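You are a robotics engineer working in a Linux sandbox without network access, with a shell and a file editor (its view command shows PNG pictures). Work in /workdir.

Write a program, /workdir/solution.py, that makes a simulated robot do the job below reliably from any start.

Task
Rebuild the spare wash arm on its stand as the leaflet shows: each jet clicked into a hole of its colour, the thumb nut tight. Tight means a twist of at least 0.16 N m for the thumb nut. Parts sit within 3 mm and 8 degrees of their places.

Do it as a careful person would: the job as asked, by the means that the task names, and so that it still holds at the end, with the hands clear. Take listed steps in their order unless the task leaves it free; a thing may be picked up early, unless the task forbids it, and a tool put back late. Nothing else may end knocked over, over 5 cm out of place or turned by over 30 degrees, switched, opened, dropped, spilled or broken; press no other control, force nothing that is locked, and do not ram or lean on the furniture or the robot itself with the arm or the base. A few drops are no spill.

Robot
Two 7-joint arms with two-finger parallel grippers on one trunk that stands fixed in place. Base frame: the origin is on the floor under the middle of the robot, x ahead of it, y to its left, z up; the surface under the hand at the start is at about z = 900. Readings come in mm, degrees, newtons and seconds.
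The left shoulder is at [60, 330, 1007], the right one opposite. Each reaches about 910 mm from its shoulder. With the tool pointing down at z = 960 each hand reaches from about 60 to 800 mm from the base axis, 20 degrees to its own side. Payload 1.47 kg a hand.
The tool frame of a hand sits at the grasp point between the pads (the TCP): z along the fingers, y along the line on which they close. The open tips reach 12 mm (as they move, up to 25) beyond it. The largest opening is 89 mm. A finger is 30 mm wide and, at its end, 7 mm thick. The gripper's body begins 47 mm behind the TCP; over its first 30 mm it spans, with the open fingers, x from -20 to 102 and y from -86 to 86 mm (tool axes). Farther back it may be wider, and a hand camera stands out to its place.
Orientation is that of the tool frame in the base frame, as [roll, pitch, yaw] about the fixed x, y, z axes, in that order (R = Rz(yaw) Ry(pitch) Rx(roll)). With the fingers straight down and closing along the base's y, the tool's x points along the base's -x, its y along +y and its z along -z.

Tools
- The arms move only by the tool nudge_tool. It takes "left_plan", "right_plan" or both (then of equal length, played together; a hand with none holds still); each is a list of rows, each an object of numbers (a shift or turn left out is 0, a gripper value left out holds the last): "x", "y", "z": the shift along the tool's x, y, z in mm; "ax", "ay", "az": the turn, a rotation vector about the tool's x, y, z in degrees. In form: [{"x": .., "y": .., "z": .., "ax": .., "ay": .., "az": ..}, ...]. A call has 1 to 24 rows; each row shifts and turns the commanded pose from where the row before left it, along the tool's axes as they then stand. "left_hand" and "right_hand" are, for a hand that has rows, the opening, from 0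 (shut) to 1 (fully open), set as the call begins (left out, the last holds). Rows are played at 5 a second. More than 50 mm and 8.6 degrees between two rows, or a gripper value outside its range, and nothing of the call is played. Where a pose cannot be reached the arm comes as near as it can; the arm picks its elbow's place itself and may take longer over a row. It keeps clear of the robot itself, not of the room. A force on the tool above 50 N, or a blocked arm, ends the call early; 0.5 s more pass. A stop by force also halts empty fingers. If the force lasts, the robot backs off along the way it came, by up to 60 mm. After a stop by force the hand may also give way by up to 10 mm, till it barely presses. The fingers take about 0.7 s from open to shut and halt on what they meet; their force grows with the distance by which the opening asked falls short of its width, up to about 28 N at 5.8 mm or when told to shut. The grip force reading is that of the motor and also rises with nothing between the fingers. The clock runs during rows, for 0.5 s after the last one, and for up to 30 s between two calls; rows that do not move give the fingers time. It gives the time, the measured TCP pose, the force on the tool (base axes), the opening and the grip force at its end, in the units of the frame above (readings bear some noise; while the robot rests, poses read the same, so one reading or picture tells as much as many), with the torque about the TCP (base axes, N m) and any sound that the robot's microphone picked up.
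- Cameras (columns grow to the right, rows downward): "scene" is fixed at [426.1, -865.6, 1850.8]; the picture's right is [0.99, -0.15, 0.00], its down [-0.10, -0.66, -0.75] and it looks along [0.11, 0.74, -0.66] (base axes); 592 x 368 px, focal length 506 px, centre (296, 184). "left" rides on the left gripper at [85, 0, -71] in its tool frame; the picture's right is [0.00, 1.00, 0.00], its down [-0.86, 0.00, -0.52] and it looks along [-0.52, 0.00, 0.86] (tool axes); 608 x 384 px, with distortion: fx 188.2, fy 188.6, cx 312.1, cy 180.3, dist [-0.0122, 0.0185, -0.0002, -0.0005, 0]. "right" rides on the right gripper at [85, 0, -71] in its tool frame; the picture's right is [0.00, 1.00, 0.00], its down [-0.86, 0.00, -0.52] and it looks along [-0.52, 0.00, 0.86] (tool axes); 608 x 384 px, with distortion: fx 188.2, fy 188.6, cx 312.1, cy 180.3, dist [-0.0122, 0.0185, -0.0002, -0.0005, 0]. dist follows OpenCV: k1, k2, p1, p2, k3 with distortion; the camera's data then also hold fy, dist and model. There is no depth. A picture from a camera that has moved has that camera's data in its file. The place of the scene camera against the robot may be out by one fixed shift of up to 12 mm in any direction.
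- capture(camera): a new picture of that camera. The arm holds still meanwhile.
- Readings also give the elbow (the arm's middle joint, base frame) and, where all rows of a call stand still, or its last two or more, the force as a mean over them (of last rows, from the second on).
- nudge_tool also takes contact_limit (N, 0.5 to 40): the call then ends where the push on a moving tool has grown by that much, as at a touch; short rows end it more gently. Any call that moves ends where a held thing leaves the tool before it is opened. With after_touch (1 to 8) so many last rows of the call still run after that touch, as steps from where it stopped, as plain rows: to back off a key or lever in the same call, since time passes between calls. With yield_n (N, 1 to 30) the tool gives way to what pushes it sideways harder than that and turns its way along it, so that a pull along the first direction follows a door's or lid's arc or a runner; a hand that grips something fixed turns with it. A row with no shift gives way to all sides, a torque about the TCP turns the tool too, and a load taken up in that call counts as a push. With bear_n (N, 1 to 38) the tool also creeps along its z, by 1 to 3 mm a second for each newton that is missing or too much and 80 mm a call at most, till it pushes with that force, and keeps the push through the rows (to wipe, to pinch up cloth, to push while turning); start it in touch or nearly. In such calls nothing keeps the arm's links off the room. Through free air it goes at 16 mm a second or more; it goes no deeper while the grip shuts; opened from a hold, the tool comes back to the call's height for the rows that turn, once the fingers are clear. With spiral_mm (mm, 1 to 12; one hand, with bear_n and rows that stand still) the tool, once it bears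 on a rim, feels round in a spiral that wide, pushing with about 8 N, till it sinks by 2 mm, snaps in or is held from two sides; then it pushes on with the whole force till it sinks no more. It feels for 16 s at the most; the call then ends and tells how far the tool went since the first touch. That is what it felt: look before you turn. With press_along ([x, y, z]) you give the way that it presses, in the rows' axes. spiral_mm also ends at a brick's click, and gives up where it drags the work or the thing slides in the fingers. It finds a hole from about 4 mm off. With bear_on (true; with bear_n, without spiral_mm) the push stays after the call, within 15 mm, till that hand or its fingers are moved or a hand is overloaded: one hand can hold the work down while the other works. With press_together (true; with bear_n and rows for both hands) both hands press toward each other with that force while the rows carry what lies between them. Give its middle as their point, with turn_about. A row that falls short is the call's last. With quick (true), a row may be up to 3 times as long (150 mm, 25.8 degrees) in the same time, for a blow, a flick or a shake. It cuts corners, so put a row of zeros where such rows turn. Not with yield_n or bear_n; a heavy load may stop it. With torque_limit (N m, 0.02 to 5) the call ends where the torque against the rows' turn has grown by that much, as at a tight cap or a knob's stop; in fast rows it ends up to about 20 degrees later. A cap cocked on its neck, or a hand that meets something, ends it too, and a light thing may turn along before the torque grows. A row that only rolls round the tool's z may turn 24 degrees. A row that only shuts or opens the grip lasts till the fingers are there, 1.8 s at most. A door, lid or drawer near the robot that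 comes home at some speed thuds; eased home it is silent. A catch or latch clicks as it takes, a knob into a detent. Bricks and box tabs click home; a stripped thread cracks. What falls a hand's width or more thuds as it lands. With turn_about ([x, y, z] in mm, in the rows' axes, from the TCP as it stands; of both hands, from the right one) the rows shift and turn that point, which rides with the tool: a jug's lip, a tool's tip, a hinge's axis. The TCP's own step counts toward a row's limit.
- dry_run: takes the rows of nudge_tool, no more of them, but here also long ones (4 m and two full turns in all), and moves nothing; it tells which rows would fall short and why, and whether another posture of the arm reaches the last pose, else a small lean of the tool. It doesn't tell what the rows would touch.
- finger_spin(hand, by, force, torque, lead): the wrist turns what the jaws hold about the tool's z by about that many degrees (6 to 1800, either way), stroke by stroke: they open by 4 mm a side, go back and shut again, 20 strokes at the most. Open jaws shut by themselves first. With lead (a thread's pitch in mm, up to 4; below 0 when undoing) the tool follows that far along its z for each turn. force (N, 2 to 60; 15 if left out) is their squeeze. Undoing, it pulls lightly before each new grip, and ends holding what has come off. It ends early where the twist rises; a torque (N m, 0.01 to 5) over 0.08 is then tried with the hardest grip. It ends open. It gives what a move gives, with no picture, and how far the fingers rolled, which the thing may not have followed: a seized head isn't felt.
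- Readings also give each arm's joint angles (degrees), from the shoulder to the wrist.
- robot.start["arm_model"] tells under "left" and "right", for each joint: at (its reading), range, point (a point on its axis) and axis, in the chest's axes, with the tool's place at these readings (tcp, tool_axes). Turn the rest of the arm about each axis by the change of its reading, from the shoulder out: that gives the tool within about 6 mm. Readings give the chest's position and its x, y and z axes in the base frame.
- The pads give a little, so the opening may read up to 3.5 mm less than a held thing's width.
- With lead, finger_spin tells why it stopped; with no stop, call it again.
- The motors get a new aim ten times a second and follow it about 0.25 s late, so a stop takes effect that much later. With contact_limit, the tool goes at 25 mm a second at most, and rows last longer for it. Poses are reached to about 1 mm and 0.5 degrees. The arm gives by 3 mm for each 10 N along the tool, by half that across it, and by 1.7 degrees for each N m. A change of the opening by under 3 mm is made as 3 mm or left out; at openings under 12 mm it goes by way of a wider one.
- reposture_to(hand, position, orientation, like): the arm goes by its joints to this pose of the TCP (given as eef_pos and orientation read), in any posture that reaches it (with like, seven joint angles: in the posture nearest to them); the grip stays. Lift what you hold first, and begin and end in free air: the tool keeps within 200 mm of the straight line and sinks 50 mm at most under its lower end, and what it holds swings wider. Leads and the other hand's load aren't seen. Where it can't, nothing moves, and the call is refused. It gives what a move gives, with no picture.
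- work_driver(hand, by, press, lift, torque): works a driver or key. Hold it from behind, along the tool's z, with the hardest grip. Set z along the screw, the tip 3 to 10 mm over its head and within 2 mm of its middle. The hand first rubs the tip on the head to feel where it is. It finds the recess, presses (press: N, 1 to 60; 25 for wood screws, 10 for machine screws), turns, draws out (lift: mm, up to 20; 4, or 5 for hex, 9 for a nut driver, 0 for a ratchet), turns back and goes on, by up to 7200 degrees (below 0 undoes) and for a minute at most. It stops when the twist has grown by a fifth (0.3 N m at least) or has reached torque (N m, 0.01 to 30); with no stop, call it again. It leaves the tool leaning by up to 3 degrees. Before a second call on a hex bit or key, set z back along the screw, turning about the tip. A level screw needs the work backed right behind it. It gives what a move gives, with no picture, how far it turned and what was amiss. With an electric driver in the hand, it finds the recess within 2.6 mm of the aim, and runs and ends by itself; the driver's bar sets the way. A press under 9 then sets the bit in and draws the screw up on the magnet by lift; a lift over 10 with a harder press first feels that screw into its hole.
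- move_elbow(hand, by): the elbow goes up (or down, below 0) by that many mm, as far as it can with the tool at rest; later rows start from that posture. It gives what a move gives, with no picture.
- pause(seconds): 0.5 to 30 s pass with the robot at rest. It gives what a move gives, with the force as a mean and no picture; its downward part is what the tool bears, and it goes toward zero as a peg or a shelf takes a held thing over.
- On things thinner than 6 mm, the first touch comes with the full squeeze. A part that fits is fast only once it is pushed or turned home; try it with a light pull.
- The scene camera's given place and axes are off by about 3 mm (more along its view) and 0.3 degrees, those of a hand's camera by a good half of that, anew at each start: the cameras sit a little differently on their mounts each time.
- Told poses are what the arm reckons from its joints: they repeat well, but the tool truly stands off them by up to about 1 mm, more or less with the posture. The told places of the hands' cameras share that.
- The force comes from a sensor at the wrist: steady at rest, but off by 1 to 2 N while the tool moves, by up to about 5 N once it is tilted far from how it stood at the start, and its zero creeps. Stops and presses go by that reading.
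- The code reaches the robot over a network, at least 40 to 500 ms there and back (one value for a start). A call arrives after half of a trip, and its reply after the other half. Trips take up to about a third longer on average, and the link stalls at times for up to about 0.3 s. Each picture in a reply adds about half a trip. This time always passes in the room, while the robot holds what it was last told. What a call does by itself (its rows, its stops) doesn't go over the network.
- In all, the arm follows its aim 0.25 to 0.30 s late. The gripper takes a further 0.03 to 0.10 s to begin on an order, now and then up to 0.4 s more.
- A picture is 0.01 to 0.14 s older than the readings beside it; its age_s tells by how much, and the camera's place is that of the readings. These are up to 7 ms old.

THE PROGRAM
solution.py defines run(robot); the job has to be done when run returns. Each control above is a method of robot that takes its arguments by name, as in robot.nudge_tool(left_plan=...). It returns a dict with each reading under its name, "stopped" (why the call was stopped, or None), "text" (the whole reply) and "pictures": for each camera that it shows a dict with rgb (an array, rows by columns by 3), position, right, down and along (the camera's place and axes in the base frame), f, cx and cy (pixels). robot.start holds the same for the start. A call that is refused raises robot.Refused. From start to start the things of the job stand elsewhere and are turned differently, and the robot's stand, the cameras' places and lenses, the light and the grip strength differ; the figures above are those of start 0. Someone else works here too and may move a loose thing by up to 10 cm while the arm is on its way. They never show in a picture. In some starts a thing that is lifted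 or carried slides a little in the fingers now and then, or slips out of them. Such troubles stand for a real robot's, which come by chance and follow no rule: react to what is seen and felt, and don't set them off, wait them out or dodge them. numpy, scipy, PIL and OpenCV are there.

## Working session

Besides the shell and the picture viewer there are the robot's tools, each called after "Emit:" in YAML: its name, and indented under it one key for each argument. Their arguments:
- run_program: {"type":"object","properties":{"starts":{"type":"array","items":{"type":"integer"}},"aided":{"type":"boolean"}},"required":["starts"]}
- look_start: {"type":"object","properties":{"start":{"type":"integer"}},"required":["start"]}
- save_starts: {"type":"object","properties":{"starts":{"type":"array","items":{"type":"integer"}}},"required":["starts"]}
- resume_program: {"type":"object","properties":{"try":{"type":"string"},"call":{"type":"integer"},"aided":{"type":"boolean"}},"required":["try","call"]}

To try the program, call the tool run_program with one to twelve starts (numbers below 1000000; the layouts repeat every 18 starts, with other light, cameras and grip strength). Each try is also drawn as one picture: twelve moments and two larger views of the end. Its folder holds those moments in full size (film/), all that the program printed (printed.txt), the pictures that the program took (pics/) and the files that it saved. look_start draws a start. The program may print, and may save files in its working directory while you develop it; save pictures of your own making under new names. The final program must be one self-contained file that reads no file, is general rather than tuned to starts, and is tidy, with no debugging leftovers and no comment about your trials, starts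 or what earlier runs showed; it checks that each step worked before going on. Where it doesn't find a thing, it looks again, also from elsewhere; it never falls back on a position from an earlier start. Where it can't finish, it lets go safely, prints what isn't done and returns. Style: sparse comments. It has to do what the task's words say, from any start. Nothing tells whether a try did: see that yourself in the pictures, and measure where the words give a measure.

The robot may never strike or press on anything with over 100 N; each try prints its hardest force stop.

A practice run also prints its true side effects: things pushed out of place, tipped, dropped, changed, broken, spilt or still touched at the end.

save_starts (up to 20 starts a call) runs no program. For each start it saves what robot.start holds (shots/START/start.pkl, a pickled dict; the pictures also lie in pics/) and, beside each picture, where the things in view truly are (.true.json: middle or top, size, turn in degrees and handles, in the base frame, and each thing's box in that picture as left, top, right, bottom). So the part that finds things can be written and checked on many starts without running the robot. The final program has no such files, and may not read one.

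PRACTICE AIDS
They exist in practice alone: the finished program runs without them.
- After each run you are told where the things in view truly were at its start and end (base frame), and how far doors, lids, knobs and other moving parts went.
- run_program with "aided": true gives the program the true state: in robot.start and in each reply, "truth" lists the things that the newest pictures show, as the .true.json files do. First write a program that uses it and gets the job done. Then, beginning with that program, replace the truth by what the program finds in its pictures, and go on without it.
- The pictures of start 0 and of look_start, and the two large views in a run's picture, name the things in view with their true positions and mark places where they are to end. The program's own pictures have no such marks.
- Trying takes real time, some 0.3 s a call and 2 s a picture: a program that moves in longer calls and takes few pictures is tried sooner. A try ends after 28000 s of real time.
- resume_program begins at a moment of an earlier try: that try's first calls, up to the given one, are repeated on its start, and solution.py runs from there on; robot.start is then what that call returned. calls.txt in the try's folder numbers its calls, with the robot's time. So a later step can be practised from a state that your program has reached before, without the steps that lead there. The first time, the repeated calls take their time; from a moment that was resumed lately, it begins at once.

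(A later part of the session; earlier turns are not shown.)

```bash
cd /workdir && cat src/b_vis.py
```

```text
class View:
    """A hand camera's picture; fix is that camera's live mount correction."""

    def __init__(self, picture, tcp, axes, opening, fix):
        u, _, vt = np.linalg.svd(np.array([picture['right'], picture['down'], picture['along']], float).T)
        self.told = np.array(picture['position'], float), u @ vt
        self.fix, self.tcp, self.axes = fix, tcp, axes
        self.focal = np.array([picture['f'], picture.get('fy', picture['f'])], float)
        self.centre = np.array([picture['cx'], picture['cy']], float)
        self.dist = np.array(picture.get('dist', np.zeros(5)), float)
        rgb = np.asarray(picture['rgb'], np.float32)
        self.free = self.free_of_gripper(rgb.shape[:2], opening)
        self.rgb = self.balanced(rgb)
        self.tints = {}

    def free_of_gripper(self, shape, opening):
        mask = np.ones(shape, np.uint8)
        tip, steps = reach(opening), outline(opening)
        solids = [[(x, y, z) for x in (-22, 24) for y in (-70, 70) for z in (-42, -52)]]
        for side, pair in product((-1, 1), zip(steps, steps[1:])):
            solids.append([(x, side * y, tip - back) for back, half in pair
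                           for x in (-15, 15) for y in (opening / 2, half)])
        for solid in solids:
            corners = self.project(self.tcp + np.array(solid) @ self.axes.T)
            cv2.fillConvexPoly(mask, cv2.convexHull(corners.astype(np.int32)), 0)
        return cv2.erode(mask, np.ones((9, 9), np.uint8)).astype(np.float32)

    def balanced(self, rgb):
        pixels = rgb[::3, ::3][self.free[::3, ::3] > 0]
        high, low = pixels.max(1), pixels.min(1)
        grey = pixels[(high < 245) & (high > 60) & (low > .6 * high)]
        if len(grey) < 200:
            return rgb
        gain = 1 / np.median(grey / grey.mean(1, keepdims=True), axis=0)
        return np.minimum(rgb * gain, 255 * gain.min()).astype(np.float32)

    def pose(self, fix=None):
        fix = self.fix if fix is None else fix
        position, axes = self.told
        return position + axes @ fix[:3], axes @ turn(fix[3:])

    @property
    def eye(self):
        return self.pose()[0]

    def project(self, points, fix=None):
        position, axes = self.pose(fix)
        q = (np.asarray(points, float) - position) @ axes
        depth = np.maximum(q[..., 2], 1e-2)
        x, y = np.clip(q[..., 0] / depth, -4, 4), np.clip(q[..., 1] / depth, -4, 4)
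        k1, k2, p1, p2, k3 = self.dist
        r = x * x + y * y
        g = 1 + r * (k1 + r * (k2 + r * k3))
        return np.stack([x * g + 2 * p1 * x * y + p2 * (r + 2 * x * x),
                         y * g + 2 * p2 * x * y + p1 * (r + 2 * y * y)], -1) * self.focal + self.centre

    def rays(self, pixels):
        matrix = np.array([[self.focal[0], 0, self.centre[0]], [0, self.focal[1], self.centre[1]], [0, 0, 1]])
        flat = cv2.undistortPoints(np.array(pixels, float).reshape(-1, 1, 2), matrix, self.dist)[:, 0]
        rays = np.c_[flat, np.ones(len(flat))] @ self.pose()[1].T
        return rays / np.linalg.norm(rays, axis=1, keepdims=True)

    def ground(self, pixels, z):
        rays = self.rays(pixels)
        return self.eye + rays * (z - self.eye[2]) / np.minimum(rays[:, 2:], -1e-3)

    def grain(self, point):
        """Size of a pixel at that point."""
        return norm(point - self.eye) / self.focal[0]

    def sample(self, image, points):
        """Values at a 2-d array of points."""
        uv = self.project(points).astype(np.float32)
        return cv2.remap(image, uv[..., 0], uv[..., 1], cv2.INTER_LINEAR)

    def sees(self, point, radius):
        return self.sample(self.free, (point + radius * circle(12))[None]).mean()

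    def tint(self, colour):
        if colour not in self.tints:
            r, g, b = cv2.split(self.rgb)
            self.tints[colour] = np.maximum(0, {
                'blue': lambda: b - np.maximum(r, g),
                'yellow': lambda: np.minimum(r, g) - b - .8 * abs(r - g),
                'red': lambda: r - g - 1.2 * abs(g - b),
                'orange': lambda: np.minimum(r - g, g - b),
                'teal': lambda: (np.minimum(g, b) - r - abs(b - g)) / (g + 20),
                'light': lambda: np.minimum(np.minimum(r, g), b)}[colour]())
        return self.tints[colour]

    def cover(self, colour):
        """How much of each pixel is covered by a thing of that colour."""
        if (colour, 'cover') not in self.tints:
            bright = self.rgb.max(2) + 30
            tint = self.tint(colour) * np.sqrt(200 / bright)
            level = cv2.dilate(cv2.GaussianBlur(tint, (0, 0), .7), np.ones((5, 5), np.uint8))
            strong = np.clip((self.tint(colour) / bright - .06) / .08, 0, 1)
            self.tints[colour, 'cover'] = strong * np.clip(2.3 * tint / np.maximum(level, 45) - .45, 0, 1)
        return self.tints[colour, 'cover']


def circle(count):
    angles = np.arange(count) * 2 * np.pi / count
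    return np.stack([np.cos(angles), np.sin(angles), 0 * angles], 1)


class Sheet:
    """A level grid of cells on which pictures are compared with shapes."""

    def __init__(self, centre, half, cell):
        self.cell = cell
        counts = np.ceil(np.broadcast_to(half, 2) / cell).astype(int)
        self.x, self.y = np.meshgrid(*[c + cell * np.arange(-n, n + 1) for c, n in zip(centre, counts)],
                                     indexing='ij')

    def points(self, z):
        return np.stack([self.x, self.y, np.full(self.x.shape, z)], -1)

    def distance(self, point):
        return np.hypot(self.x - point[0], self.y - point[1])

    def kernel(self, half):
        k = Sheet((0, 0), half, self.cell)
        return k.x, k.y, np.hypot(k.x, k.y)

    def mean(self, image, inner, outer):
        r = self.kernel(outer + self.cell)[2]
        band = np.clip(np.minimum(r - inner, outer - r) / self.cell + .5, 0, 1)
        return cv2.filter2D(image, -1, band / band.sum())

    def rim(self, view, z, radius, sharp=0., hidden=True):
        """How well edges at height z follow a circle round each cell."""
        points = self.points(z)
        image = view.sample(view.rgb, points)
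        grain = max(self.cell, view.grain(points[len(points) // 2, points.shape[1] // 2]) * .7)
        image = cv2.GaussianBlur(image, (0, 0), .5 * grain / self.cell)
        gx, gy = (cv2.Sobel(image, -1, *d) * grain / self.cell / 8 for d in ((0, 1), (1, 0)))
        power = (gx * gx + gy * gy).mean(2) + 3
        weight = (power / 100) ** sharp / power
        if hidden:
            weight *= view.sample(view.free, points) > .99
        x, y, r = self.kernel(radius + 2 * grain)
        band = np.exp(-((r - radius) / (.7 * grain)) ** 2)
        band /= band.sum() * np.maximum(r, 1e-6) ** 2
        return (cv2.filter2D((gx * gx - gy * gy).mean(2) * weight, -1, band * (x * x - y * y))
                + cv2.filter2D((gx * gy).mean(2) * weight, -1, band * 4 * x * y))

    def peak(self, score):
        i, j = np.unravel_index(np.argmax(score), score.shape)
        point = np.array([self.x[i, j], self.y[i, j]])
        for k, line in enumerate((score[max(i - 1, 0):i + 2, j], score[i, max(j - 1, 0):j + 2])):
            if len(line) == 3 and line[0] + line[2] < 2 * line[1]:
                point[k] += self.cell * (line[0] - line[2]) / (2 * (line[0] + line[2] - 2 * line[1]))
        return point, float(score[i, j])


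def workspace(cell):
    return Sheet((540, 90), (310, 540), cell)


def colour_ring(view, point, colour, play):
    """Centre of the coloured ring round a hole near the point, or None."""
    grain = view.grain(point)
    if grain > 2.2 or view.sees(point, 13) < .95:
        return None
    sheet = Sheet(point, play + 16, .4)
    image = view.sample(view.tint(colour), sheet.points(point[2]))
    ring = np.exp(-((sheet.kernel(15)[2] - 10.8) / np.hypot(1.3, grain)) ** 2).astype(np.float32)
    match = np.pad(cv2.matchTemplate(image, ring, cv2.TM_CCOEFF_NORMED), len(ring) // 2)
    centre, score = sheet.peak(match)
    if score > .6 and image.max() > 12 and apart(centre, point) < play:
        return at(centre, point[2])


def find_bar(views, z, filled=()):
    """Centre and direction of the wash arm from its pattern of coloured rings and jets."""
    sheet = workspace(1.5)
    maps = {}
    for colour, taken in {(colour, offset in filled) for offset, colour in HOLES.items()}:
        best = 0
        for view in views:
            image = np.sqrt(view.sample(view.tint(colour) * view.free, sheet.points(z + HEAD * taken)))
            around = sheet.mean(image, 15, 19)
            if taken:
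                mark = .35 * (sheet.mean(image, -9, 10) - around)
            else:
                mark = sheet.mean(image, 9, 12.5) - np.maximum(sheet.mean(image, -9, 6), around)
            best = np.maximum(best, np.clip(mark, 0, 3))
        maps[colour, taken] = cv2.blur(cv2.dilate(best, np.ones((3, 3), np.uint8)), (3, 3))
    found = []
    for angle in np.arange(0, 180, 1.5):
        total = 0
        for offset, colour in HOLES.items():
            dx, dy = heading(angle)[:2] * offset / sheet.cell
            shift = np.array([[1, 0, -dy], [0, 1, -dx]])
            total = total + cv2.warpAffine(maps[colour, offset in filled], shift, sheet.x.shape[::-1])
        found.append((*sheet.peak(total), angle))
    centre, score, angle = max(found, key=lambda f: f[1])
    return (at(centre, z), angle) if score > 10 else None


def bar_marks(views, centre, direction, play, offsets=HOLES):
    marks = []
    for view, offset in product(views, offsets):
        point = colour_ring(view, centre + offset * direction, HOLES[offset], play)
        if point is not None:
            marks.append((view, offset, view.project(point)))
    return marks


def mark_errors(marks, centre, direction, fix=None):
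    return np.concatenate([view.project(centre + offset * direction, fix) - pixel for view, offset, pixel in marks])


def refine_bar(views, centre, angle, play=9):
    marks = bar_marks(views, centre, heading(angle), play)
    if len({offset for _, offset, _ in marks}) < 4:
        return None
    fit = least_squares(lambda p: mark_errors(marks, at(p, centre[2]), heading(p[2])), [*centre[:2], angle],
                        loss='cauchy', f_scale=1.)
    return (at(fit.x, centre[2]), fit.x[2]) if np.median(abs(fit.fun)) < 3 else None


def calibrate(views, centre, angle):
    """Mount correction that makes all views of the arm's rings agree, or None."""
    marks = bar_marks(views, centre, heading(angle), 12)
    if len(marks) < 12 or len({view for view, _, _ in marks}) < 3:
        return None
    prior = np.array([.1, .1, .1, .8, .8, .8])

    def errors(p):
        return np.r_[mark_errors(marks, at(p[6:], centre[2]), heading(p[8]), p[:6]), prior * p[:6]]

    fit = least_squares(errors, [*views[0].fix, *centre[:2], angle], loss='soft_l1', f_scale=.4)
    return fit.x[:6] if np.percentile(abs(fit.fun), 75) < .8 else None


def find_stand(views, table, sheet):
    total = sum(np.maximum(sheet.rim(view, table + BASE_TOP, BASE_RADIUS), 0) ** 2 for view in views)
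    centre, score = sheet.peak(total)
    return at(centre, table) if score > .1 else None


def centre_stand(view, guess):
    """The base's chamfer is a thin dark circle when seen from straight above."""
    spokes, radii = circle(120), np.arange(BASE_RADIUS - 9, BASE_RADIUS + 9, .2)
    origin = guess + BASE_TOP * UP
    points = origin + spokes[:, None] * radii[:, None]
    profile = cv2.blur(view.sample(view.tint('light'), points), (1, 3))
    width = view.grain(origin) / .2
    dark = cv2.GaussianBlur(profile, (0, 1), 1.6 * width) - cv2.GaussianBlur(profile, (0, 1), .5 * width)
    good = (dark.max(1) > 1.5) & (view.sample(view.free, points).min(1) > .99)
    if good.sum() < 50:
        return None
    edge = points[good, dark.argmax(1)[good], :2]
    fit = least_squares(lambda p: np.linalg.norm(edge - p[:2], axis=1) - p[2], [*guess[:2], BASE_RADIUS], loss='soft_l1')
    fit = least_squares(lambda p: np.linalg.norm(edge - p[:2], axis=1) - p[2], fit.x, loss='cauchy', f_scale=.4)
    if (abs(fit.fun) < .8).sum() >= 45 and abs(fit.x[2] - BASE_RADIUS) < 2.5:
        return at(fit.x, guess[2])
```

```bash
cd /workdir && cat src/c_vis.py
```

```text
class Box:
    """A level rectangle."""

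    def __init__(self, centre, angle, half):
        self.centre, self.angle, self.half = np.array(centre[:2], float), angle, np.array(half, float)
        self.axes = np.array([heading(angle)[:2], heading(angle + 90)[:2]])

    def outside(self, points):
        """Signed level distance from its edge."""
        d = abs((points[..., :2] - self.centre) @ self.axes.T) - self.half
        return np.linalg.norm(np.maximum(d, 0), axis=-1) + np.minimum(d.max(-1), 0)

    def point(self, local, z):
        flat = self.centre + np.asarray(local, float) @ self.axes
        return np.concatenate([flat, np.full(flat.shape[:-1] + (1,), z)], -1)


def part_colour(view, sheet, part, z):
    """How well the colour round each cell suits the part's top, from 0 to 1."""
    image = view.sample(view.rgb, sheet.points(z))
    mean = sheet.mean(image, part.bore + 3, part.radius - 3)
    r, g, b = cv2.split(mean)
    high = mean.max(2) + 1
    if part is BUSH:
        return np.clip(np.minimum(r - g, g - b) / high / .08 - .3, 0, 1)
    shade = high / np.median(view.tint('light')[view.free > 0])
    grey = np.clip((.4 - (high - mean.min(2)) / (high + 30)) / .15, 0, 1)
    if part is NUT:
        return grey * np.clip((.8 - shade) / .15, 0, 1)
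    return grey * np.clip((shade - (.7 if part is RING else .4)) / .15, 0, 1)


def part_match(view, sheet, part, top, sharp=0., hidden=True):
    outer = sheet.rim(view, top - (4 if part is ROSE else 0), part.radius, sharp, hidden)
    bore = sheet.rim(view, top, part.bore, sharp, hidden)
    return np.sqrt(np.maximum(outer, 0) * np.maximum(bore, 0))


def find_part(views, part, table, sheet, allowed):
    top = table + 2 + part.height
    total = sum((part_match(view, sheet, part, top) * part_colour(view, sheet, part, top)) ** 2 for view in views)
    centre, score = sheet.peak(total * allowed)
    return centre if score > .15 else None


def centre_part(view, part, top, play, hidden=True):
    """Centre of the part's top face near that point, or None."""
    sheet = Sheet(top, play + part.radius + 4, .4)
    near = sheet.distance(top) < play
    good = part_match(view, sheet, part, top[2], 0, hidden) * part_colour(view, sheet, part, top[2]) * near
    rough, score = sheet.peak(good)
    if score < .35:
        return None
    sharp = part_match(view, sheet, part, top[2], .3, hidden)
    return at(sheet.peak(sharp * (sheet.distance(rough) < 2.5))[0], top[2])


def held_part(view, part, top):
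    """Top of a part in the fingers; its size in the picture tells whether it has slid up or down."""
    level = centre_part(view, part, top, 4, hidden=False)
    if level is not None and apart(level, top) < 1.2:
        return level
    found = []
    for rise in np.arange(-10., 4):
        sheet = Sheet(top, part.radius + 10, .4)
        shift = sheet.points(top[2]) - top
        likely = 1 - .1 * (shift @ view.axes[:, 1]) ** 2 - .01 * sheet.distance(top) ** 2 - .001 * rise ** 2
        centre, score = sheet.peak(part_match(view, sheet, part, top[2] + rise, .3, False) * np.maximum(likely, 0))
        found.append((score, at(centre, top[2] + rise)))
    score, centre = max(found, key=lambda f: f[0])
    return centre if score > .25 else None


def find_parts_tray(views, table):
    """The teal tray, from the view that shows it most nearly from above."""
    sheet, found = workspace(1.5), []
    points = sheet.points(table + TRAY_RIM - 1)
    for view in views:
        teal = view.sample((view.tint('teal') > .15).astype(np.float32), points) > .5
        teal = cv2.morphologyEx(teal.astype(np.uint8), cv2.MORPH_OPEN, np.ones((3, 3), np.uint8))
        shapes = cv2.findContours(teal, cv2.RETR_EXTERNAL, cv2.CHAIN_APPROX_NONE)[0]
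        if shapes:
            cells = max(shapes, key=cv2.contourArea)[:, 0]
            centre, size, angle = cv2.minAreaRect(points[cells[:, 1], cells[:, 0], :2].astype(np.float32))
            if 160 < min(size) and max(size) < 210:
                found.append((apart(view.eye, centre), Box(centre, angle + 90 * (size[1] > size[0]), PARTS_TRAY_HALF)))
    return min(found, key=lambda f: f[0])[1] if found else None


def find_jet_tray(views, table):
    """The white block of the jet tray, known by the black groove round it."""
    sheet, top, found = Sheet((560, -170), (320, 400), 3.), table + BLOCK_TOP, []
    x, y, _ = sheet.kernel(120)
    images = [view.sample(np.log((view.tint('light') + 25) / 120) * view.free, sheet.points(top)) for view in views]
    for angle in range(0, 180, 4):
        d = Box((0, 0), angle, BLOCK_HALF).outside(np.stack([x, y], -1))
        inner, groove = (d > -14) & (d < -2), (d > 2) & (d < 12)
        for view, image in zip(views, images):
            score = cv2.filter2D(image, -1, inner / inner.sum() - groove / groove.sum())
            centre, best = sheet.peak(score * (sheet.distance(view.eye) < 190))
            found.append((best - apart(centre, view.eye) / 500, centre, angle, view))
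    score, centre, angle, view = max(found, key=lambda f: f[0])
    if score < .4:
        return None
    run = np.linspace(-.85, .85, 30)
    edge = np.array([(s, t) for t in run for s in (-1, 1)] + [(t, s) for t in run for s in (-1, 1)])
    normal = np.trunc(edge)
    facing = (Box(centre, angle, BLOCK_HALF).point(edge * BLOCK_HALF, top) - view.eye)[:, :2]
    keep = (facing * (normal @ Box(centre, angle, BLOCK_HALF).axes)).sum(1) > -8

    def contrast(p, gap):
        box = Box(p, p[2], BLOCK_HALF)
        points = np.array([box.point(edge * BLOCK_HALF + s * gap * normal, top)[keep] for s in (-1, 1)])
        inner, outer = view.sample(view.tint('light'), points)
        return -np.mean((inner - outer) * view.sample(view.free, points).min(0))

    pose = np.array([*centre, angle])
    for gap in (5, 1.5):
        simplex = pose + np.vstack([np.zeros(3), np.eye(3) * gap / 2])
        pose = minimize(contrast, pose, (gap,), 'Nelder-Mead', options={'initial_simplex': simplex, 'xatol': .03}).x
    return Box(pose, pose[2], BLOCK_HALF)


class Blob:
    """The pixels round one jet in one view."""
    SLANT = np.radians(np.arange(-90, 91, 15)).astype(np.float32)

    def __init__(self, view, colour, point, radius=25):
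        grain = view.grain(point)
        step = max(1, round(1 / grain))
        n = int(radius / grain / step)
        u, v = np.meshgrid(*[np.arange(-n, n + 1)] * 2)
        pixels = np.c_[u.ravel(), v.ravel()][(u * u + v * v).ravel() <= n * n] * step + np.rint(view.project(point))
        pixels = np.clip(pixels, 0, np.array(view.free.shape[::-1]) - 1).astype(int)
        self.where = pixels[:, 1], pixels[:, 0]
        self.view, self.eye, self.rays, self.soft = view, view.eye, view.rays(pixels), 1.6 * grain
        self.cover = view.cover(colour)[self.where]
        others = sum(view.cover(c)[self.where] for c in COLOURS if c != colour)
        self.weight = 1. * (others < .2)

    def ignore(self, hidden):
        self.weight = self.weight * ~hidden
        return self

    def level(self, z):
        return self.eye + self.rays * (z - self.eye[2]) / np.minimum(self.rays[:, 2:], -1e-3)

    def draw(self, head, axis, bodies, swell=0.):
        """The share of each pixel that a jet in that pose would cover."""
        offset = self.eye - head
        along = self.rays @ axis
        slope = np.sqrt(np.maximum(1 - along ** 2, 1e-8))
        depth = self.rays @ offset
        forward = (offset @ axis - depth * along) / slope
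        aside = np.sqrt(np.maximum(offset @ offset - depth ** 2 - forward ** 2, 0))
        sin, cos = np.sin(self.SLANT)[:, None], np.cos(self.SLANT)[:, None]
        lift = sin * slope.astype(np.float32)
        across = np.sqrt(np.maximum(1 - lift * lift, 0))
        place = cos * aside.astype(np.float32) + sin * forward.astype(np.float32)
        gap = np.min([(place - np.max([s * lift + r * across for s, r in body], 0)).max(0) for body in bodies], 0)
        top = offset + HEAD * axis
        nozzle = top - self.rays * (top @ axis / np.maximum(along, .05))[:, None]
        nozzle = (1.8 - np.linalg.norm(nozzle, axis=1)) * np.maximum(along, .05)
        gap = np.where(along > .3, np.maximum(gap, nozzle), gap)
        return .5 - .5 * np.tanh(2 * gap / self.soft - swell)


def overlap(blobs, head, axis, bodies=JET_BODIES, swell=0.):
    both = either = 1e-6
    for blob in blobs:
        drawn = blob.draw(head, axis, bodies, swell)
        both += blob.weight @ np.minimum(drawn, blob.cover)
        either += blob.weight @ np.maximum(drawn, blob.cover)
    return both / either if either > 20 else 0.


def fit_jet(blobs, pose, start, prior=0., bodies=JET_BODIES):
    """Fit the parameters of pose(p) -> (head, axis) to the outlines; gives overlap, head and axis."""
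    start = np.array([*start, 0], float)
    prior = np.r_[np.broadcast_to(prior, len(start) - 1), 1.5]

    def errors(step):
        drawn = [blob.draw(*pose((start + step)[:-1]), bodies, step[-1]) for blob in blobs]
        return np.concatenate([(d - blob.cover) * blob.weight for d, blob in zip(drawn, blobs)] + [prior * step])

    def slopes(step):
        here = errors(step)
        return np.array([(errors(step + .05 * e) - here) / .05 for e in np.eye(len(step))]).T

    step = least_squares(errors, 0 * start, slopes, max_nfev=25, xtol=1e-3, ftol=1e-3).x
    head, axis = pose((start + step)[:-1])
    return overlap(blobs, head, axis, bodies, step[-1]), head, axis


def upright_jet(blobs, head):
    return fit_jet(blobs, lambda p: (at(p, head[2]), -UP), head[:2], bodies=JET_BODIES[:1])


def free_jet(blobs, head, axis):
    across = np.linalg.svd(axis[None])[2][1:]
    return fit_jet(blobs, lambda p: (p[:3], unit(axis + p[3:] @ across / 8)), [*head, 0, 0], .1)


def loose_jet(blobs, guess, table):
    """Full pose of a jet that lies somewhere near the guess."""
    normal, moment = .01 * np.eye(3), .01 * guess
    for blob in blobs:
        ray = unit((blob.cover * blob.weight + 1e-6) @ blob.rays)
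        across = np.eye(3) - np.outer(ray, ray)
        normal, moment = normal + across, moment + across @ blob.eye
    middle = np.linalg.solve(normal, moment)
    axes = [UP, -UP] + [unit(heading(a) + rise * UP) for a in range(0, 360, 24) for rise in (-1, 0, 1)]
    axes.sort(key=lambda axis: -overlap(blobs, middle - 2.5 * axis, axis))
    score, head, axis = max((free_jet(blobs, middle - 2.5 * axis, axis) for axis in axes[:4]), key=lambda f: f[0])
    flat = next(a for a in axes if a[2] == 0)
    lying = fit_jet(blobs, lambda p: (at(p, table + 9), heading(7 * p[2])),
                    [*(middle - 2.5 * flat)[:2], azimuth(flat) / 7])
    if lying[0] > score - .025 and head[2] < table + 12.5:
        return lying
    foot = min(s * axis[2] - r * np.hypot(*axis[:2]) for body in JET_BODIES for s, r in body)
    return score, at(head, max(head[2], table - foot)), axis


def jet_spots(views, colour, z):
    """Places where patches of that colour are about as big as a jet."""
    spots = []
    for view in views:
        mask = (view.cover(colour) * view.free > .5).astype(np.uint8)
        _, _, stats, centres = cv2.connectedComponentsWithStats(mask)
        for area, centre in zip(stats[1:, cv2.CC_STAT_AREA], centres[1:]):
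            point = view.ground(centre, z)[0]
            if apart(point, view.eye) < 260 and 130 < area * ((view.eye[2] - z) / view.focal[0]) ** 2 < 900:
                spots.append((apart(point, view.eye), point))
    merged = []
    for _, point in sorted(spots, key=lambda s: s[0]):
        if all(apart(point, other) > 17 for other in merged):
            merged.append(point)
    return merged


def fit_mounted_bar(view, centre, angle, filled, span, hidden=None):
    """Turn and rock of the mounted arm from its rings and jets; gives the match, centre and direction."""
    mask = view.free.copy()
    if hidden is not None:
        cv2.circle(mask, np.rint(view.project(hidden)).astype(int).tolist(), int(17 / view.grain(hidden)), 0, -1)
    images = {c: cv2.GaussianBlur(view.cover(c) * mask, (0, 0), 1.2) for c in COLOURS}
    spokes = circle(12)
    empty = np.r_[10.8 * spokes, 4 * spokes, 17 * spokes]
    taken = np.r_[6.5 * spokes + 12 * UP, 14 * spokes + 14 * UP, 14 * spokes + 2 * UP]
    weights = np.repeat([1., -.5, -.5], 12) / 12

    def directions(p):
        turned, rock = np.radians(p[:, 0]), np.radians(p[:, 1])
        return np.stack([np.cos(turned) * np.cos(rock), np.sin(turned) * np.cos(rock), np.sin(rock)], 1)

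    def match(p):
        total = -.004 * p[:, 1] ** 2 - .01 * (p[:, 2:] ** 2).sum(1)
        middles = centre + np.c_[p[:, 2:], 0 * total]
        for offset, colour in HOLES.items():
            points = (middles + offset * directions(p))[:, None] + (taken if offset in filled else empty)
            total = total + view.sample(images[colour], points) @ weights
        return total

    grid = np.array(list(product(angle + np.arange(-span, span, .5), np.arange(-4., 5), [0], [0])))
    best = grid[match(grid).argmax()]
    for size in (1., .7, .5, .3, .15):
        grid = best + size * np.array(list(product((-.4, 0, .4), (-.8, 0, .8), (-1, 0, 1), (-1, 0, 1))))
        best = grid[match(grid).argmax()]
    return match(best[None])[0], centre + [*best[2:], 0], directions(best[None])[0]
```

```bash
cd /workdir && cat src/d_arm.py
```

```text
class Chain:
    """The arm's kinematics, used to foresee which paths it can follow."""

    def __init__(self, start, side):
        model = start['arm_model'][side]
        chest, origin = np.array(start['chest axes'], float).T, np.array(start['chest position'], float)
        self.zero, self.limits = np.array(model['at'], float), np.array(model['range'], float)
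        self.points = np.array(model['point']) @ chest.T + origin
        self.axes = np.array([unit(chest @ axis) for axis in model['axis']])
        self.tcp = chest @ model['tcp'] + origin
        self.tool = Rotation.from_matrix(chest @ np.array(model['tool_axes']).T).as_matrix()
        self.shoulder = self.points[0]

    def forward(self, joints):
        rotation, shift, points, axes = np.eye(3), np.zeros(3), [], []
        for point, axis, angle in zip(self.points, self.axes, joints - self.zero):
            points.append(rotation @ point + shift)
            axes.append(rotation @ axis)
            rotation = rotation @ turn(axis * angle)
            shift = points[-1] - rotation @ point
        return rotation @ self.tcp + shift, rotation @ self.tool, np.array(points), np.array(axes)

    def in_reach(self, point, axes):
        flange = point - 247 * axes[:, 2] - self.shoulder
        along = flange @ axes[:, 2]
        return 190 < np.hypot(np.sqrt(max(flange @ flange - along ** 2, 0)) - 76, along) < 634

    def solve(self, joints, point, axes):
        for _ in range(10):
            tcp, rotation, points, hinges = self.forward(joints)
            error = np.r_[point - tcp, 200 * cv2.Rodrigues(axes @ rotation.T)[0][:, 0]]
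            if abs(error).max() < .7:
                return joints, points
            jacobian = np.vstack([np.cross(hinges, tcp - points).T, 200 * hinges.T])
            step = jacobian.T @ np.linalg.solve(jacobian @ jacobian.T + 25 * np.eye(6), error)
            joints = joints + np.degrees(step) * min(1, .3 / abs(step).max())
        return None, None

    def follow(self, joints, poses, table):
        """Joint angles at the end of these poses, or None where the arm would be strained, whipped or low."""
        margin = min(5, self.margin(joints) - 1)
        twists = np.maximum([50, 115], abs(joints[[2, 4]]) + 8)
        for pose in poses:
            before, (joints, points) = joints, self.solve(joints, *pose)
            if (joints is None or self.margin(joints) < margin or (abs(joints[[2, 4]]) > twists).any()
                    or abs(joints - before)[:6].max() > 20 or norm(points[4] - self.shoulder) > 641
                    or points[3, 2] < table + 150 or points[4, 2] < table + 115):
                return None
        return joints

    def margin(self, joints):
        return min((joints - self.limits[:, 0]).min(), (self.limits[:, 1] - joints).min())


def between(start, goal, stride=45., long_way=False):
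    """Poses along a straight line, short enough for one row each."""
    change = start[1].T @ goal[1]
    swing = np.cross(UP, change[:, 2])
    swing = unit(swing) * np.degrees(np.arctan2(norm(swing), change[2, 2]))
    roll = azimuth((turn(-swing) @ change)[:, 0])
    if long_way:
        roll -= np.copysign(360, roll)
    count = int(max(1, np.ceil(norm(goal[0] - start[0]) / stride), np.ceil(np.hypot(norm(swing), roll) / 8)))
    return [(start[0] + (goal[0] - start[0]) * f, start[1] @ turn(swing * f) @ turn(UP * roll * f))
            for f in np.linspace(0, 1, count + 1)]


def rows_of(poses):
    return [dict(zip(('x', 'y', 'z', 'ax', 'ay', 'az'), map(float, [*a.T @ (q - p), *turn_of(a.T @ b)])))
            for (p, a), (q, b) in zip(poses, poses[1:])]


def gripper_balls(opening):
    """The gripper as rows of x, y, z and radius in the tool frame."""
    tip, half = reach(opening), opening / 2
    balls = [(x, side * y, tip - back, 0) for side in (-1, 1) for x in (-15, -7.5, 0, 7.5, 15)
             for y in (half, half + 7.5) for back in (0, 8)]
    balls += [(x, side * (half + 4), tip - back, 6) for side in (-1, 1) for x in (-10, 0, 10) for back in (17, 26, 35)]
    balls += [(x, side * (half + out), tip - back, 12) for side in (-1, 1) for x in (-8, 8)
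              for back, out in ((46, 5), (58, 16), (72, 31))]
    balls += [(x, y * (half + 28), -62, 17) for x in (-5, 15) for y in np.linspace(-1, 1, 7)]
    balls += [(x, y, -70, 22) for x in (40, 62, 84) for y in (-18, 0, 18)]
    balls += [(0, y, -110, 45) for y in (-35, 0, 35)] + [(55, 0, -105, 42)]
    balls += [(0, 0, z, 58) for z in (-150, -195, -240)]
    return np.array(balls, float)


class Link:
    """Calls the robot and keeps its latest readings."""

    def __init__(self, robot):
        self.robot, self.last, self.snaps = robot, dict(robot.start), 0

    def call(self, name, **arguments):
        reply = getattr(self.robot, name)(**arguments)
        self.last.update(reply)
        for line in reply['text'].splitlines():
            if line.startswith('heard'):
                self.snaps += line.count('snap')
        trace(self, name, arguments, reply)  #D
        return reply


class Hand:
    def __init__(self, link, side):
        self.link, self.side, self.out = link, side, 1 if side == 'left' else -1
        self.chain = Chain(link.robot.start, side)
        self.fix, self.table = np.zeros(6), TABLE
        self.load, self.origin = np.zeros((0, 4)), None
        self.rest = np.array([340., 470 * self.out, 1150]), tool(25 * self.out, 10)
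        self.ready = np.array([430., 220 * self.out, 1120]), tool(-15 * self.out, 15)

    def read(self, name):
        return np.array(self.link.last[f'{self.side}_{name}'], float)

    @property
    def point(self):
        return self.read('eef_pos')

    @property
    def axes(self):
        return Rotation.from_euler('xyz', self.read('orientation'), degrees=True).as_matrix()

    @property
    def pose(self):
        return self.point, self.axes

    @property
    def opening(self):
        return float(self.read('opening'))

    def bearing(self, point):
        return azimuth(point - self.chain.shoulder)

    def play(self, rows, opening=None, **options):
        """Play rows; gives the reason for a stop, or None."""
        if opening is not None:
            options[f'{self.side}_hand'] = float(np.clip(opening / 89, 0, 1))
        for first in range(0, len(rows), 24):
            stop = self.link.call('nudge_tool', **{f'{self.side}_plan': rows[first:first + 24]}, **options)['stopped']
            if stop:
                return stop

    def move(self, point, axes=None, stride=45., long_way=False, **options):
        goal = point, self.axes if axes is None else axes
        return self.play(rows_of(between(self.pose, goal, stride, long_way)), **options)

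    def settle(self, point, axes=None, within=.4, **options):
        """Repeat a short move until the joints' slack is taken up."""
        axes = self.axes if axes is None else axes
        for _ in range(6):
            if norm((self.point - point) * [1, 1, .6]) < within and norm(turn_of(self.axes.T @ axes)) < 1:
                return None
            stop = self.move(point, axes, 20, **options)
            if stop:
                return stop

    def feel(self, point, axes=None, force=4, stride=5):
        """Move gently; tells whether something was touched on the way."""
        return bool(self.move(point, axes, stride, contact_limit=force))

    def rise(self, z):
        """Straight up to that height, also out of a press."""
        goal, axes = at(self.point, z), self.axes
        for _ in range(5):
            if self.point[2] > z - 2:
                break
            self.move(goal, axes, 12 if z - self.point[2] < 45 else 25)

    def grip(self, opening):
        self.play([{}] * (4 if abs(self.opening - opening) > 25 else 3), opening)
        if opening:
            self.load = np.zeros((0, 4))

    def carry(self, points, radius):
        points = (np.array(points) - self.point) @ self.axes
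        self.load, self.origin = np.c_[points, np.full(len(points), radius)], self.pose

    def force(self):
        self.link.call('pause', seconds=.5)
        return self.read('mean force')

    def look(self):
        self.link.call('pause', seconds=.5)
        picture = self.link.call('capture', camera=self.side)['pictures'][self.side]
        keep(self, picture)  #D
        return View(picture, *self.pose, self.opening, self.fix)


class Jet:
    def __init__(self, colour, head, axis, racked=False):
        self.colour, self.head, self.axis, self.racked = colour, head, axis, racked


class Scene:
    """What is known to stand on the table, and paths round it."""

    def __init__(self, table):
        self.table = table
        self.stand = self.bar = self.block = self.parts_tray = None
        self.parts, self.mounted, self.jets, self.filled = {}, [], [], set()

    @property
    def bar_top(self):
        return self.table + BAR_TOP + (ARM.seat if ARM in self.mounted else 0)

    def hole(self, offset):
        return self.bar.point((offset, 0), self.bar_top)

    def floor(self, point):
        """Height of what lies under a loose thing."""
        if self.block is not None and self.block.outside(point) < 0:
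            return self.table + BLOCK_TOP
        if self.parts_tray is not None and self.parts_tray.outside(point) < 0:
            return self.table + TRAY_FLOOR
        return self.table + (BASE_TOP if apart(point, self.stand) < BASE_RADIUS else 0)

    def solids(self, but=None):
        """Upright prisms as (box, rounding, top)."""
        def post(point, radius, top):
            return Box(point, 0, (0, 0)), radius, top

        def rim(box, half):
            return [(Box(box.point(side * np.eye(2)[k] * (half[k] - 2), 0), box.angle + 90 * k, (0, half[1 - k] - 2)),
                     2, self.table + TRAY_RIM) for side in (-1, 1) for k in (0, 1)]

        table, solids = self.table, []
        if self.stand is not None:
            solids += [post(self.stand, 70, table + BASE_TOP), post(self.stand, 16, table + RING.seat),
                       post(self.stand, 9, table + SPINDLE_TOP)]
            solids += [post(self.stand, part.radius, table + part.seat + part.height) for part in self.mounted]
        if self.bar is not None and but is not ARM:
            solids += [(self.bar, 0, self.bar_top), post(self.bar.centre, ARM.radius, self.bar_top + 4)]
            solids += [post(self.hole(offset), 9, self.bar_top + 15) for offset in self.filled]
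        if self.block is not None:
            solids += [(self.block, 0, table + BLOCK_TOP)] + rim(self.block, JET_TRAY_HALF)
        if self.parts_tray is not None:
            solids += [(self.parts_tray, 0, table + TRAY_FLOOR)] + rim(self.parts_tray, PARTS_TRAY_HALF)
        solids += [post(top, part.radius, top[2]) for part, top in self.parts.items() if part is not but]
        for jet in self.jets:
            if jet is not but:
                for offset, radius in ((-2, 9), (2, 9), (14, 5)):
                    point = jet.head + offset * jet.axis
                    solids.append(post(point, radius, point[2] + (4.5 if jet.racked else radius)))
        return solids

    def room(self, points, but=None):
        """Level distance to the nearest thing."""
        return np.min([box.outside(points) - rounding for box, rounding, _ in self.solids(but)], 0)

    def clearance(self, poses, balls, but=None, slack=0.):
        """Least gap for each pose; slack widens all things sideways."""
        points = np.array([point + balls[:, :3] @ axes.T for point, axes in poses])
        gaps, radii = points[..., 2] - self.table, balls[:, 3]
        middles, bottoms = points.mean(0), points[..., 2].min(0) - radii
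        spreads = np.linalg.norm(points - middles, axis=2).max(0) + radii
        for box, rounding, top in self.solids(but):
            near = (bottoms < top + 15) & (box.outside(middles) - spreads < rounding + slack + 15)
            if near.any():
                side, above = box.outside(points[:, near]) - rounding - slack, points[:, near, 2] - top
                gap = np.hypot(np.maximum(side, 0), np.maximum(above, 0)) + np.minimum(np.maximum(side, above), 0)
                gaps[:, near] = np.minimum(gaps[:, near], gap)
        return np.minimum((gaps - radii).min(1), 15)

    def overreach(self, pose):
        """How far the camera goes past the stand, toward the leaflet that leans behind it."""
        camera = pose[0] + pose[1] @ [102, 0, -62]
        return max(0., camera[0] - self.stand[0] - 90 - .6 * (camera[2] - self.table))

    def path(self, hand, state, stops, balls, but=None):
        """Legs through these poses and the state at the end, or None."""
        (pose, joints), legs = state, []
        ends = self.clearance([pose, stops[-1]], balls, but)
        for index, stop in enumerate(stops):
            need = min(12, ends[0] - 1 if index == 0 else 12, ends[1] - 1 if index == len(stops) - 1 else 12)
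            if not hand.chain.in_reach(*stop):
                return None
            for long_way in (False, True):
                after = hand.chain.follow(joints, between(pose, stop, long_way=long_way)[1:], self.table)
                if after is not None:
                    break
            if after is None or self.clearance(between(pose, stop, 14, long_way), balls, but).min() < need:
                return None
            legs.append((stop, long_way))
            pose, joints = stop, after
        return legs, (pose, joints)

    def route(self, hand, state, goal, balls, but=None):
        """The simplest path that keeps clear: straight, over the top, or by way of the ready pose."""
        def raised(pose, z):
            point = at(pose[0], max(z, pose[0][2]))
            for _ in range(12):
                if hand.chain.in_reach(point, pose[1]):
                    break
                point = point - 10 * heading(hand.bearing(point))
            return point, pose[1]

        start, table = state[0], self.table
        if not hand.chain.in_reach(*goal):
            return None
        low, high = max(start[0][2], goal[0][2], table + 125), table + 205
        for stops in ([], [raised(start, low), raised(goal, low)], [raised(start, high), raised(goal, high)],
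                      [raised(start, high), hand.ready, raised(goal, high)]):
            stops = [s for s in stops if norm(s[0] - start[0]) > 1 and norm(s[0] - goal[0]) > 1]
            found = self.path(hand, state, stops + [goal], balls, but)
            if found:
                return found
```

```bash
cd /workdir && sed -n 1,320p src/e_job.py
```

```text
class Slipped(Trouble):
    """The held thing has left the fingers."""


CAMERA, CAMERA_LEAN = np.array([85., 0., -71.]), 31
SURVEY = {'left': ((520, 380), (520, 170)), 'right': ((520, -30), (530, -240))}
WIDER_SURVEY = {'left': ((640, 400), (640, 200), (420, 330), (420, 90), (560, -20)),
                'right': ((640, -110), (640, -330), (420, -330), (400, -90), (470, 110), (500, 300))}


class Bench:
    """Moving about and looking."""

    def __init__(self, robot):
        self.link = Link(robot)
        self.left, self.right = Hand(self.link, 'left'), Hand(self.link, 'right')
        self.scene = Scene(TABLE)

    def state(self, hand):
        return hand.pose, hand.read('joint angles')

    def try_travel(self, hand, point, axes, opening=None, but=None):
        for _ in range(3):
            balls = np.r_[gripper_balls(hand.opening), hand.load]
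            if opening is not None and abs(opening - hand.opening) > 3:
                balls = np.r_[balls, gripper_balls(opening)]
            found = self.scene.route(hand, self.state(hand), (point, axes), balls, but)
            if not found:
                return False
            for stop, long_way in found[0]:
                halted = hand.move(*stop, long_way=long_way, opening=opening)
                self.check_hold(hand)
                if halted or norm(hand.point - stop[0]) > 10:
                    note('travel fell short', stop[0], hand.point, hand.read('joint angles'))  #D
                    break
            else:
                return True
        return False

    def travel(self, hand, point, axes, opening=None, but=None):
        if not self.try_travel(hand, point, axes, opening, but):
            self.unwind(hand)
            if not self.try_travel(hand, point, axes, opening, but):
                raise Trouble(f'the {hand.side} hand finds no clear way')

    def unwind(self, hand):
        """Back to the ready pose with the elbow up."""
        note('unwind', hand.side, hand.point, hand.read('joint angles'))  #D
        point, axes = hand.ready
        if not self.try_travel(hand, point, axes):
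            hand.rise(self.scene.table + 190)
            hand.move(point, stride=30)
        orientation = Rotation.from_matrix(axes).as_euler('xyz', degrees=True).tolist()
        for _ in range(2):
            try:
                self.link.call('reposture_to', hand=hand.side, position=point.tolist(), orientation=orientation,
                               like=[-16 * hand.out, -30, 0, 124, 0, 70, 0])
                break
            except self.link.robot.Refused as e:
                note('REFUSED', e)  #D
                hand.move(point, axes)
                self.link.call('move_elbow', hand=hand.side, by=200)
        note('unwound', hand.read('joint angles'))  #D
        self.check_hold(hand)

    def check_hold(self, hand):
        if len(hand.load) and hand.opening < 5:
            hand.load = hand.load[:0]
            raise Slipped('a part slipped out of the fingers')

    def park(self, hand):
        if norm(hand.point - hand.rest[0]) > 20:
            self.travel(hand, *hand.rest)

    def use(self, hand):
        """Clear the bench for this hand and reckon heights its way."""
        self.park(self.right if hand is self.left else self.left)
        self.scene.table = hand.table
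        return hand

    def overlook(self, hand, eye):
        """A picture straight down from that place, or None where the hand cannot go."""
        balls = np.r_[gripper_balls(hand.opening if len(hand.load) else 89), hand.load]
        for extra, swing in product((0, 25, 50), (0, .5, 1)):
            axes = tool(swing * hand.bearing(eye), CAMERA_LEAN)
            pose = eye + extra * UP - axes @ CAMERA, axes
            if self.scene.clearance([pose], balls)[0] > 10:
                if self.try_travel(hand, *pose, None if len(hand.load) else 89):
                    return hand.look()

    def survey(self, hand, places):
        self.use(hand)
        views = []
        for place in places[hand.side]:
            view = self.overlook(hand, at(place, self.scene.table + 300))
            if view is None:
                self.unwind(hand)
                view = self.overlook(hand, at(place, self.scene.table + 300))
            views += [view] if view else []
        return views

    def free_spots(self, hand, xs, ys):
        """Places on the bare table with their distance to the nearest thing."""
        spots = np.array([(x, y, self.scene.table) for x in xs for y in ys], float)
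        room = self.scene.room(spots)
        worth = np.minimum(room, 110) - .15 * abs(np.linalg.norm(spots - hand.chain.shoulder, axis=1) - 450)
        return [spots[i] for i in np.argsort(-worth) if room[i] > 45]

    def find_stand(self, hand, views):
        rough = find_stand(views, self.scene.table, workspace(1.5))
        if rough is None:
            rough = find_stand(views + self.survey(hand, WIDER_SURVEY), self.scene.table, workspace(1.5))
        if rough is None:
            raise Trouble('the stand is not found')
        self.scene.stand = rough

    def stand_stays(self, view):
        """Whether the picture shows the stand where it was."""
        scene, sheet = self.scene, Sheet(self.scene.stand, BASE_RADIUS + 15, 1.5)
        score = sheet.rim(view, scene.table + BASE_TOP, BASE_RADIUS)[sheet.distance(scene.stand) < 6].max()
        if ARM in scene.mounted:
            score += .04 * fit_mounted_bar(view, scene.hole(0), scene.bar.angle, scene.filled, 12)[0]
        note('stays', score)  #D
        return score > .38

    def centre_stand(self, hand):
        """Measure the stand from straight above; search for it where it is not seen."""
        scene = self.scene
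        for height in (255, 290, 255, 290):
            view = self.overlook(hand, scene.stand + height * UP)
            exact = view and centre_stand(view, scene.stand)
            seen = view and self.stand_stays(view)
            if exact is not None:
                scene.stand = exact
                truth('stand', scene.stand)  #D
                return
            if not seen and ARM in scene.mounted:
                self.find_bar_again(hand)
            elif not seen:
                self.find_stand(hand, [*filter(None, [view]), *self.survey(hand, SURVEY)])
        if not seen:
            raise Trouble('the stand is not found')

    def find_arm(self, views):
        scene = self.scene
        found = find_bar(views, scene.bar_top, scene.filled)
        if found and ARM in scene.mounted:
            scene.stand = at(found[0], scene.table)
        elif found:
            found = refine_bar(views, *found, 12)
        if found:
            scene.bar = Box(*found, BAR_HALF)
        return bool(found)

    def see_bar(self, view, hidden=None):
        """Centre and direction of the mounted arm in this picture, or None."""
        scene = self.scene
        match, centre, direction = fit_mounted_bar(view, scene.hole(0), scene.bar.angle, scene.filled, 12, hidden)
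        note('bar', match, centre - scene.hole(0), azimuth(direction), np.degrees(direction[2]))  #D
        if match < .9:
            return None
        scene.stand, scene.bar = at(centre, scene.table), Box(centre, azimuth(direction) % 180, BAR_HALF)
        return centre, direction

    def find_bar_again(self, hand):
        """Find the mounted arm from above, wherever it now stands; gives that picture."""
        for places in (SURVEY, WIDER_SURVEY, SURVEY):
            view = self.overlook(hand, self.scene.stand + [-60, 0, 290])
            if view and self.find_arm([view]) and self.see_bar(view):
                return view
            self.find_arm(self.survey(hand, places))
        raise Trouble('the mounted arm is not found')

    def touch_table(self, hand):
        for spot in self.free_spots(hand, (350, 380), range(0, 400 * hand.out, 40 * hand.out))[:3]:
            axes = tool(hand.bearing(spot))
            self.travel(hand, spot + 55 * UP, axes, 0)
            touched = hand.feel(spot + 5 * UP, force=3)
            height = hand.point[2] - reach(0)
            hand.rise(spot[2] + 60)
            if touched:
                return height
        raise Trouble('the table top is not found')

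    def calibrate(self, hand, views):
        """Correct the camera's mount from pictures of the wash arm taken with the wrist turned."""
        scene = self.scene
        hand.table = scene.table = self.touch_table(self.use(hand))
        for height in (150, 190, 150):
            spot = min((scene.hole(-95), scene.hole(95)), key=lambda p: apart(p, hand.chain.shoulder))
            spot = spot - max(0, apart(spot, hand.chain.shoulder) - 580) * heading(hand.bearing(spot))
            close = []
            for roll in (120, 0, -120):
                if self.try_travel(hand, at(spot, scene.table + height), tool(hand.bearing(spot) + roll), 89):
                    close.append(hand.look())
            fix = calibrate(close + views, scene.hole(0), scene.bar.angle) if len(close) > 1 else None
            note('fix', hand.side, hand.table, fix)  #D
            if fix is not None:
                hand.fix[:] = fix
                return
            views = self.survey(hand, SURVEY)
            self.find_arm(views + close)
        raise Trouble(f'the {hand.side} camera cannot be calibrated')

    def get_bearings(self):
        for hand in (self.right, self.left):
            self.travel(hand, *hand.rest)
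        views = {hand: self.survey(hand, SURVEY) for hand in (self.left, self.right)}
        every = views[self.left] + views[self.right]
        if not self.find_arm(every) and not self.find_arm(every + self.survey(self.left, WIDER_SURVEY)):
            raise Trouble('the wash arm is not found')
        self.find_stand(self.left, every)
        for hand in (self.right, self.left):
            self.calibrate(hand, views[hand])
        self.find_arm(every)
        self.find_stand(self.left, every)
        self.list_jets(views[self.right])
        self.list_parts(every[:3])
        self.centre_stand(self.left)

    def list_parts(self, views):
        scene, sheet = self.scene, workspace(1.5)
        scene.parts_tray = find_parts_tray(views, scene.table) or scene.parts_tray
        allowed = sheet.distance(scene.stand) > 30
        if ARM not in scene.mounted:
            allowed &= scene.bar.outside(sheet.points(0)) > 12
        scene.parts = {}
        for part in (BUSH, NUT, ROSE, RING):
            centre = None if part in scene.mounted else find_part(views, part, scene.table, sheet, allowed)
            if centre is not None:
                scene.parts[part] = at(centre, scene.floor(centre) + part.height)
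                allowed &= sheet.distance(centre) > 25
                truth(part.name, centre)  #D

    def jet_blobs(self, views, colour, point):
        """The pixels round a jet, without those where something may hide it."""
        scene, blobs = self.scene, []
        for view in views:
            if view.sees(point, 8) > .9 and apart(view.eye, point) < 1.1 * (view.eye[2] - point[2]):
                blob = Blob(view, colour, point)
                hidden = view.free[blob.where] < 1
                if scene.block is not None and scene.block.outside(point) > 0:
                    hidden |= scene.block.outside(blob.level(scene.table + BLOCK_TOP)) < 0
                blob.ignore(hidden & (blob.cover < .5))
                blob.ignore(scene.bar.outside(blob.level(scene.bar_top)) < (6 if ARM in scene.mounted else 0))
                if blob.weight.mean() > .4:
                    blobs.append(blob)
        return blobs

    def measure_jet(self, views, colour, spot):
        scene = self.scene
        if scene.block is not None and scene.block.outside(spot) < -6:
            head = at(spot, scene.table + BLOCK_TOP + HEAD)
            blobs = self.jet_blobs(views, colour, head)
            score, head, axis = upright_jet(blobs, head) if blobs else (0, head, -UP)
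            if score > .72:
                return Jet(colour, head, axis, racked=True)
        blobs = self.jet_blobs(views, colour, at(spot, scene.table + 13))
        if blobs:
            score, head, axis = loose_jet(blobs, at(spot, scene.table + 13), scene.table)
            if score > .6 and 2 < head[2] - scene.table < 40:
                return Jet(colour, head, axis)

    def list_jets(self, views):
        scene = self.scene
        scene.block = find_jet_tray(views, scene.table) or scene.block
        scene.jets = []
        for colour in COLOURS:
            for spot in jet_spots(views, colour, scene.table + 18):
                jet = self.measure_jet(views, colour, spot)
                if jet and all(norm(jet.head - other.head) > 12 for other in scene.jets):
                    scene.jets.append(jet)
        note('jets', [jet.colour[0] + 'LR'[jet.racked] for jet in scene.jets])  #D

    def bear(self, hands, limit, enough):
        """Push straight down, hands level, until enough() or the force limit; then ease off."""
        rest = np.array([hand.force()[2] for hand in hands])
        start = np.array([hand.point[2] for hand in hands])
        depths, sunk, pushes = np.zeros((3, len(hands)))

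        def shift(heights, rows, still):
            return self.link.call('nudge_tool', **{
                f'{hand.side}_plan': [dict(zip('xyz', map(float, hand.axes[2] * dz / rows)))] * rows + [{}] * still
                for hand, dz in zip(hands, heights)})['stopped']

        while depths.max() < 75 and pushes.max() < limit and not enough():
            steps = np.clip((limit + 2 - pushes.max()) / 3.5, 1.2, 5) + np.clip(sunk.mean() - sunk, -3, 3)
            depths += steps
            if shift(-steps, 2, 2):
                break
            pushes = np.array([hand.read('mean force')[2] for hand in hands]) - rest
            sunk = start - [hand.point[2] for hand in hands]
        note('bear', pushes, depths, sunk, [hand.read('mean force')[:2] for hand in hands])  #D
        lowest = [hand.point for hand in hands]
        shift(depths, int(depths.max() / 5) + 1, 0)
        return lowest, pushes.min()


def holding_pose(part, foot, yaw, lean):
    """Tool pose for holding a round part by its rim, its foot at that point."""
    axes, aside = tool(yaw, lean), -10 * min(1, lean / 20)
    tips = part.height - part.thick + {ARM: 10, NUT: 5}.get(part, 1.5) + (15 + aside) * np.sin(np.radians(lean))
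    return foot + tips * UP - axes @ [aside, 0, reach(2 * part.radius)], axes


def turned(pose, centre, angle, drop=0.):
    rotation = turn(angle * UP)
    return centre + rotation @ (pose[0] - centre) - drop * UP, rotation @ pose[1]


class Hub(Bench):
    """The left hand's work: the parts on the spindle."""

    def roomy_angle(self, jets):
        """The arm's angle on the stand that leaves these jets the most room."""
        def worth(angle):
            bar = Box(self.scene.stand, angle, BAR_HALF)
            return sum(min(bar.outside(jet.head), 80) for jet in jets) - .5 * abs(angle - 98)
```

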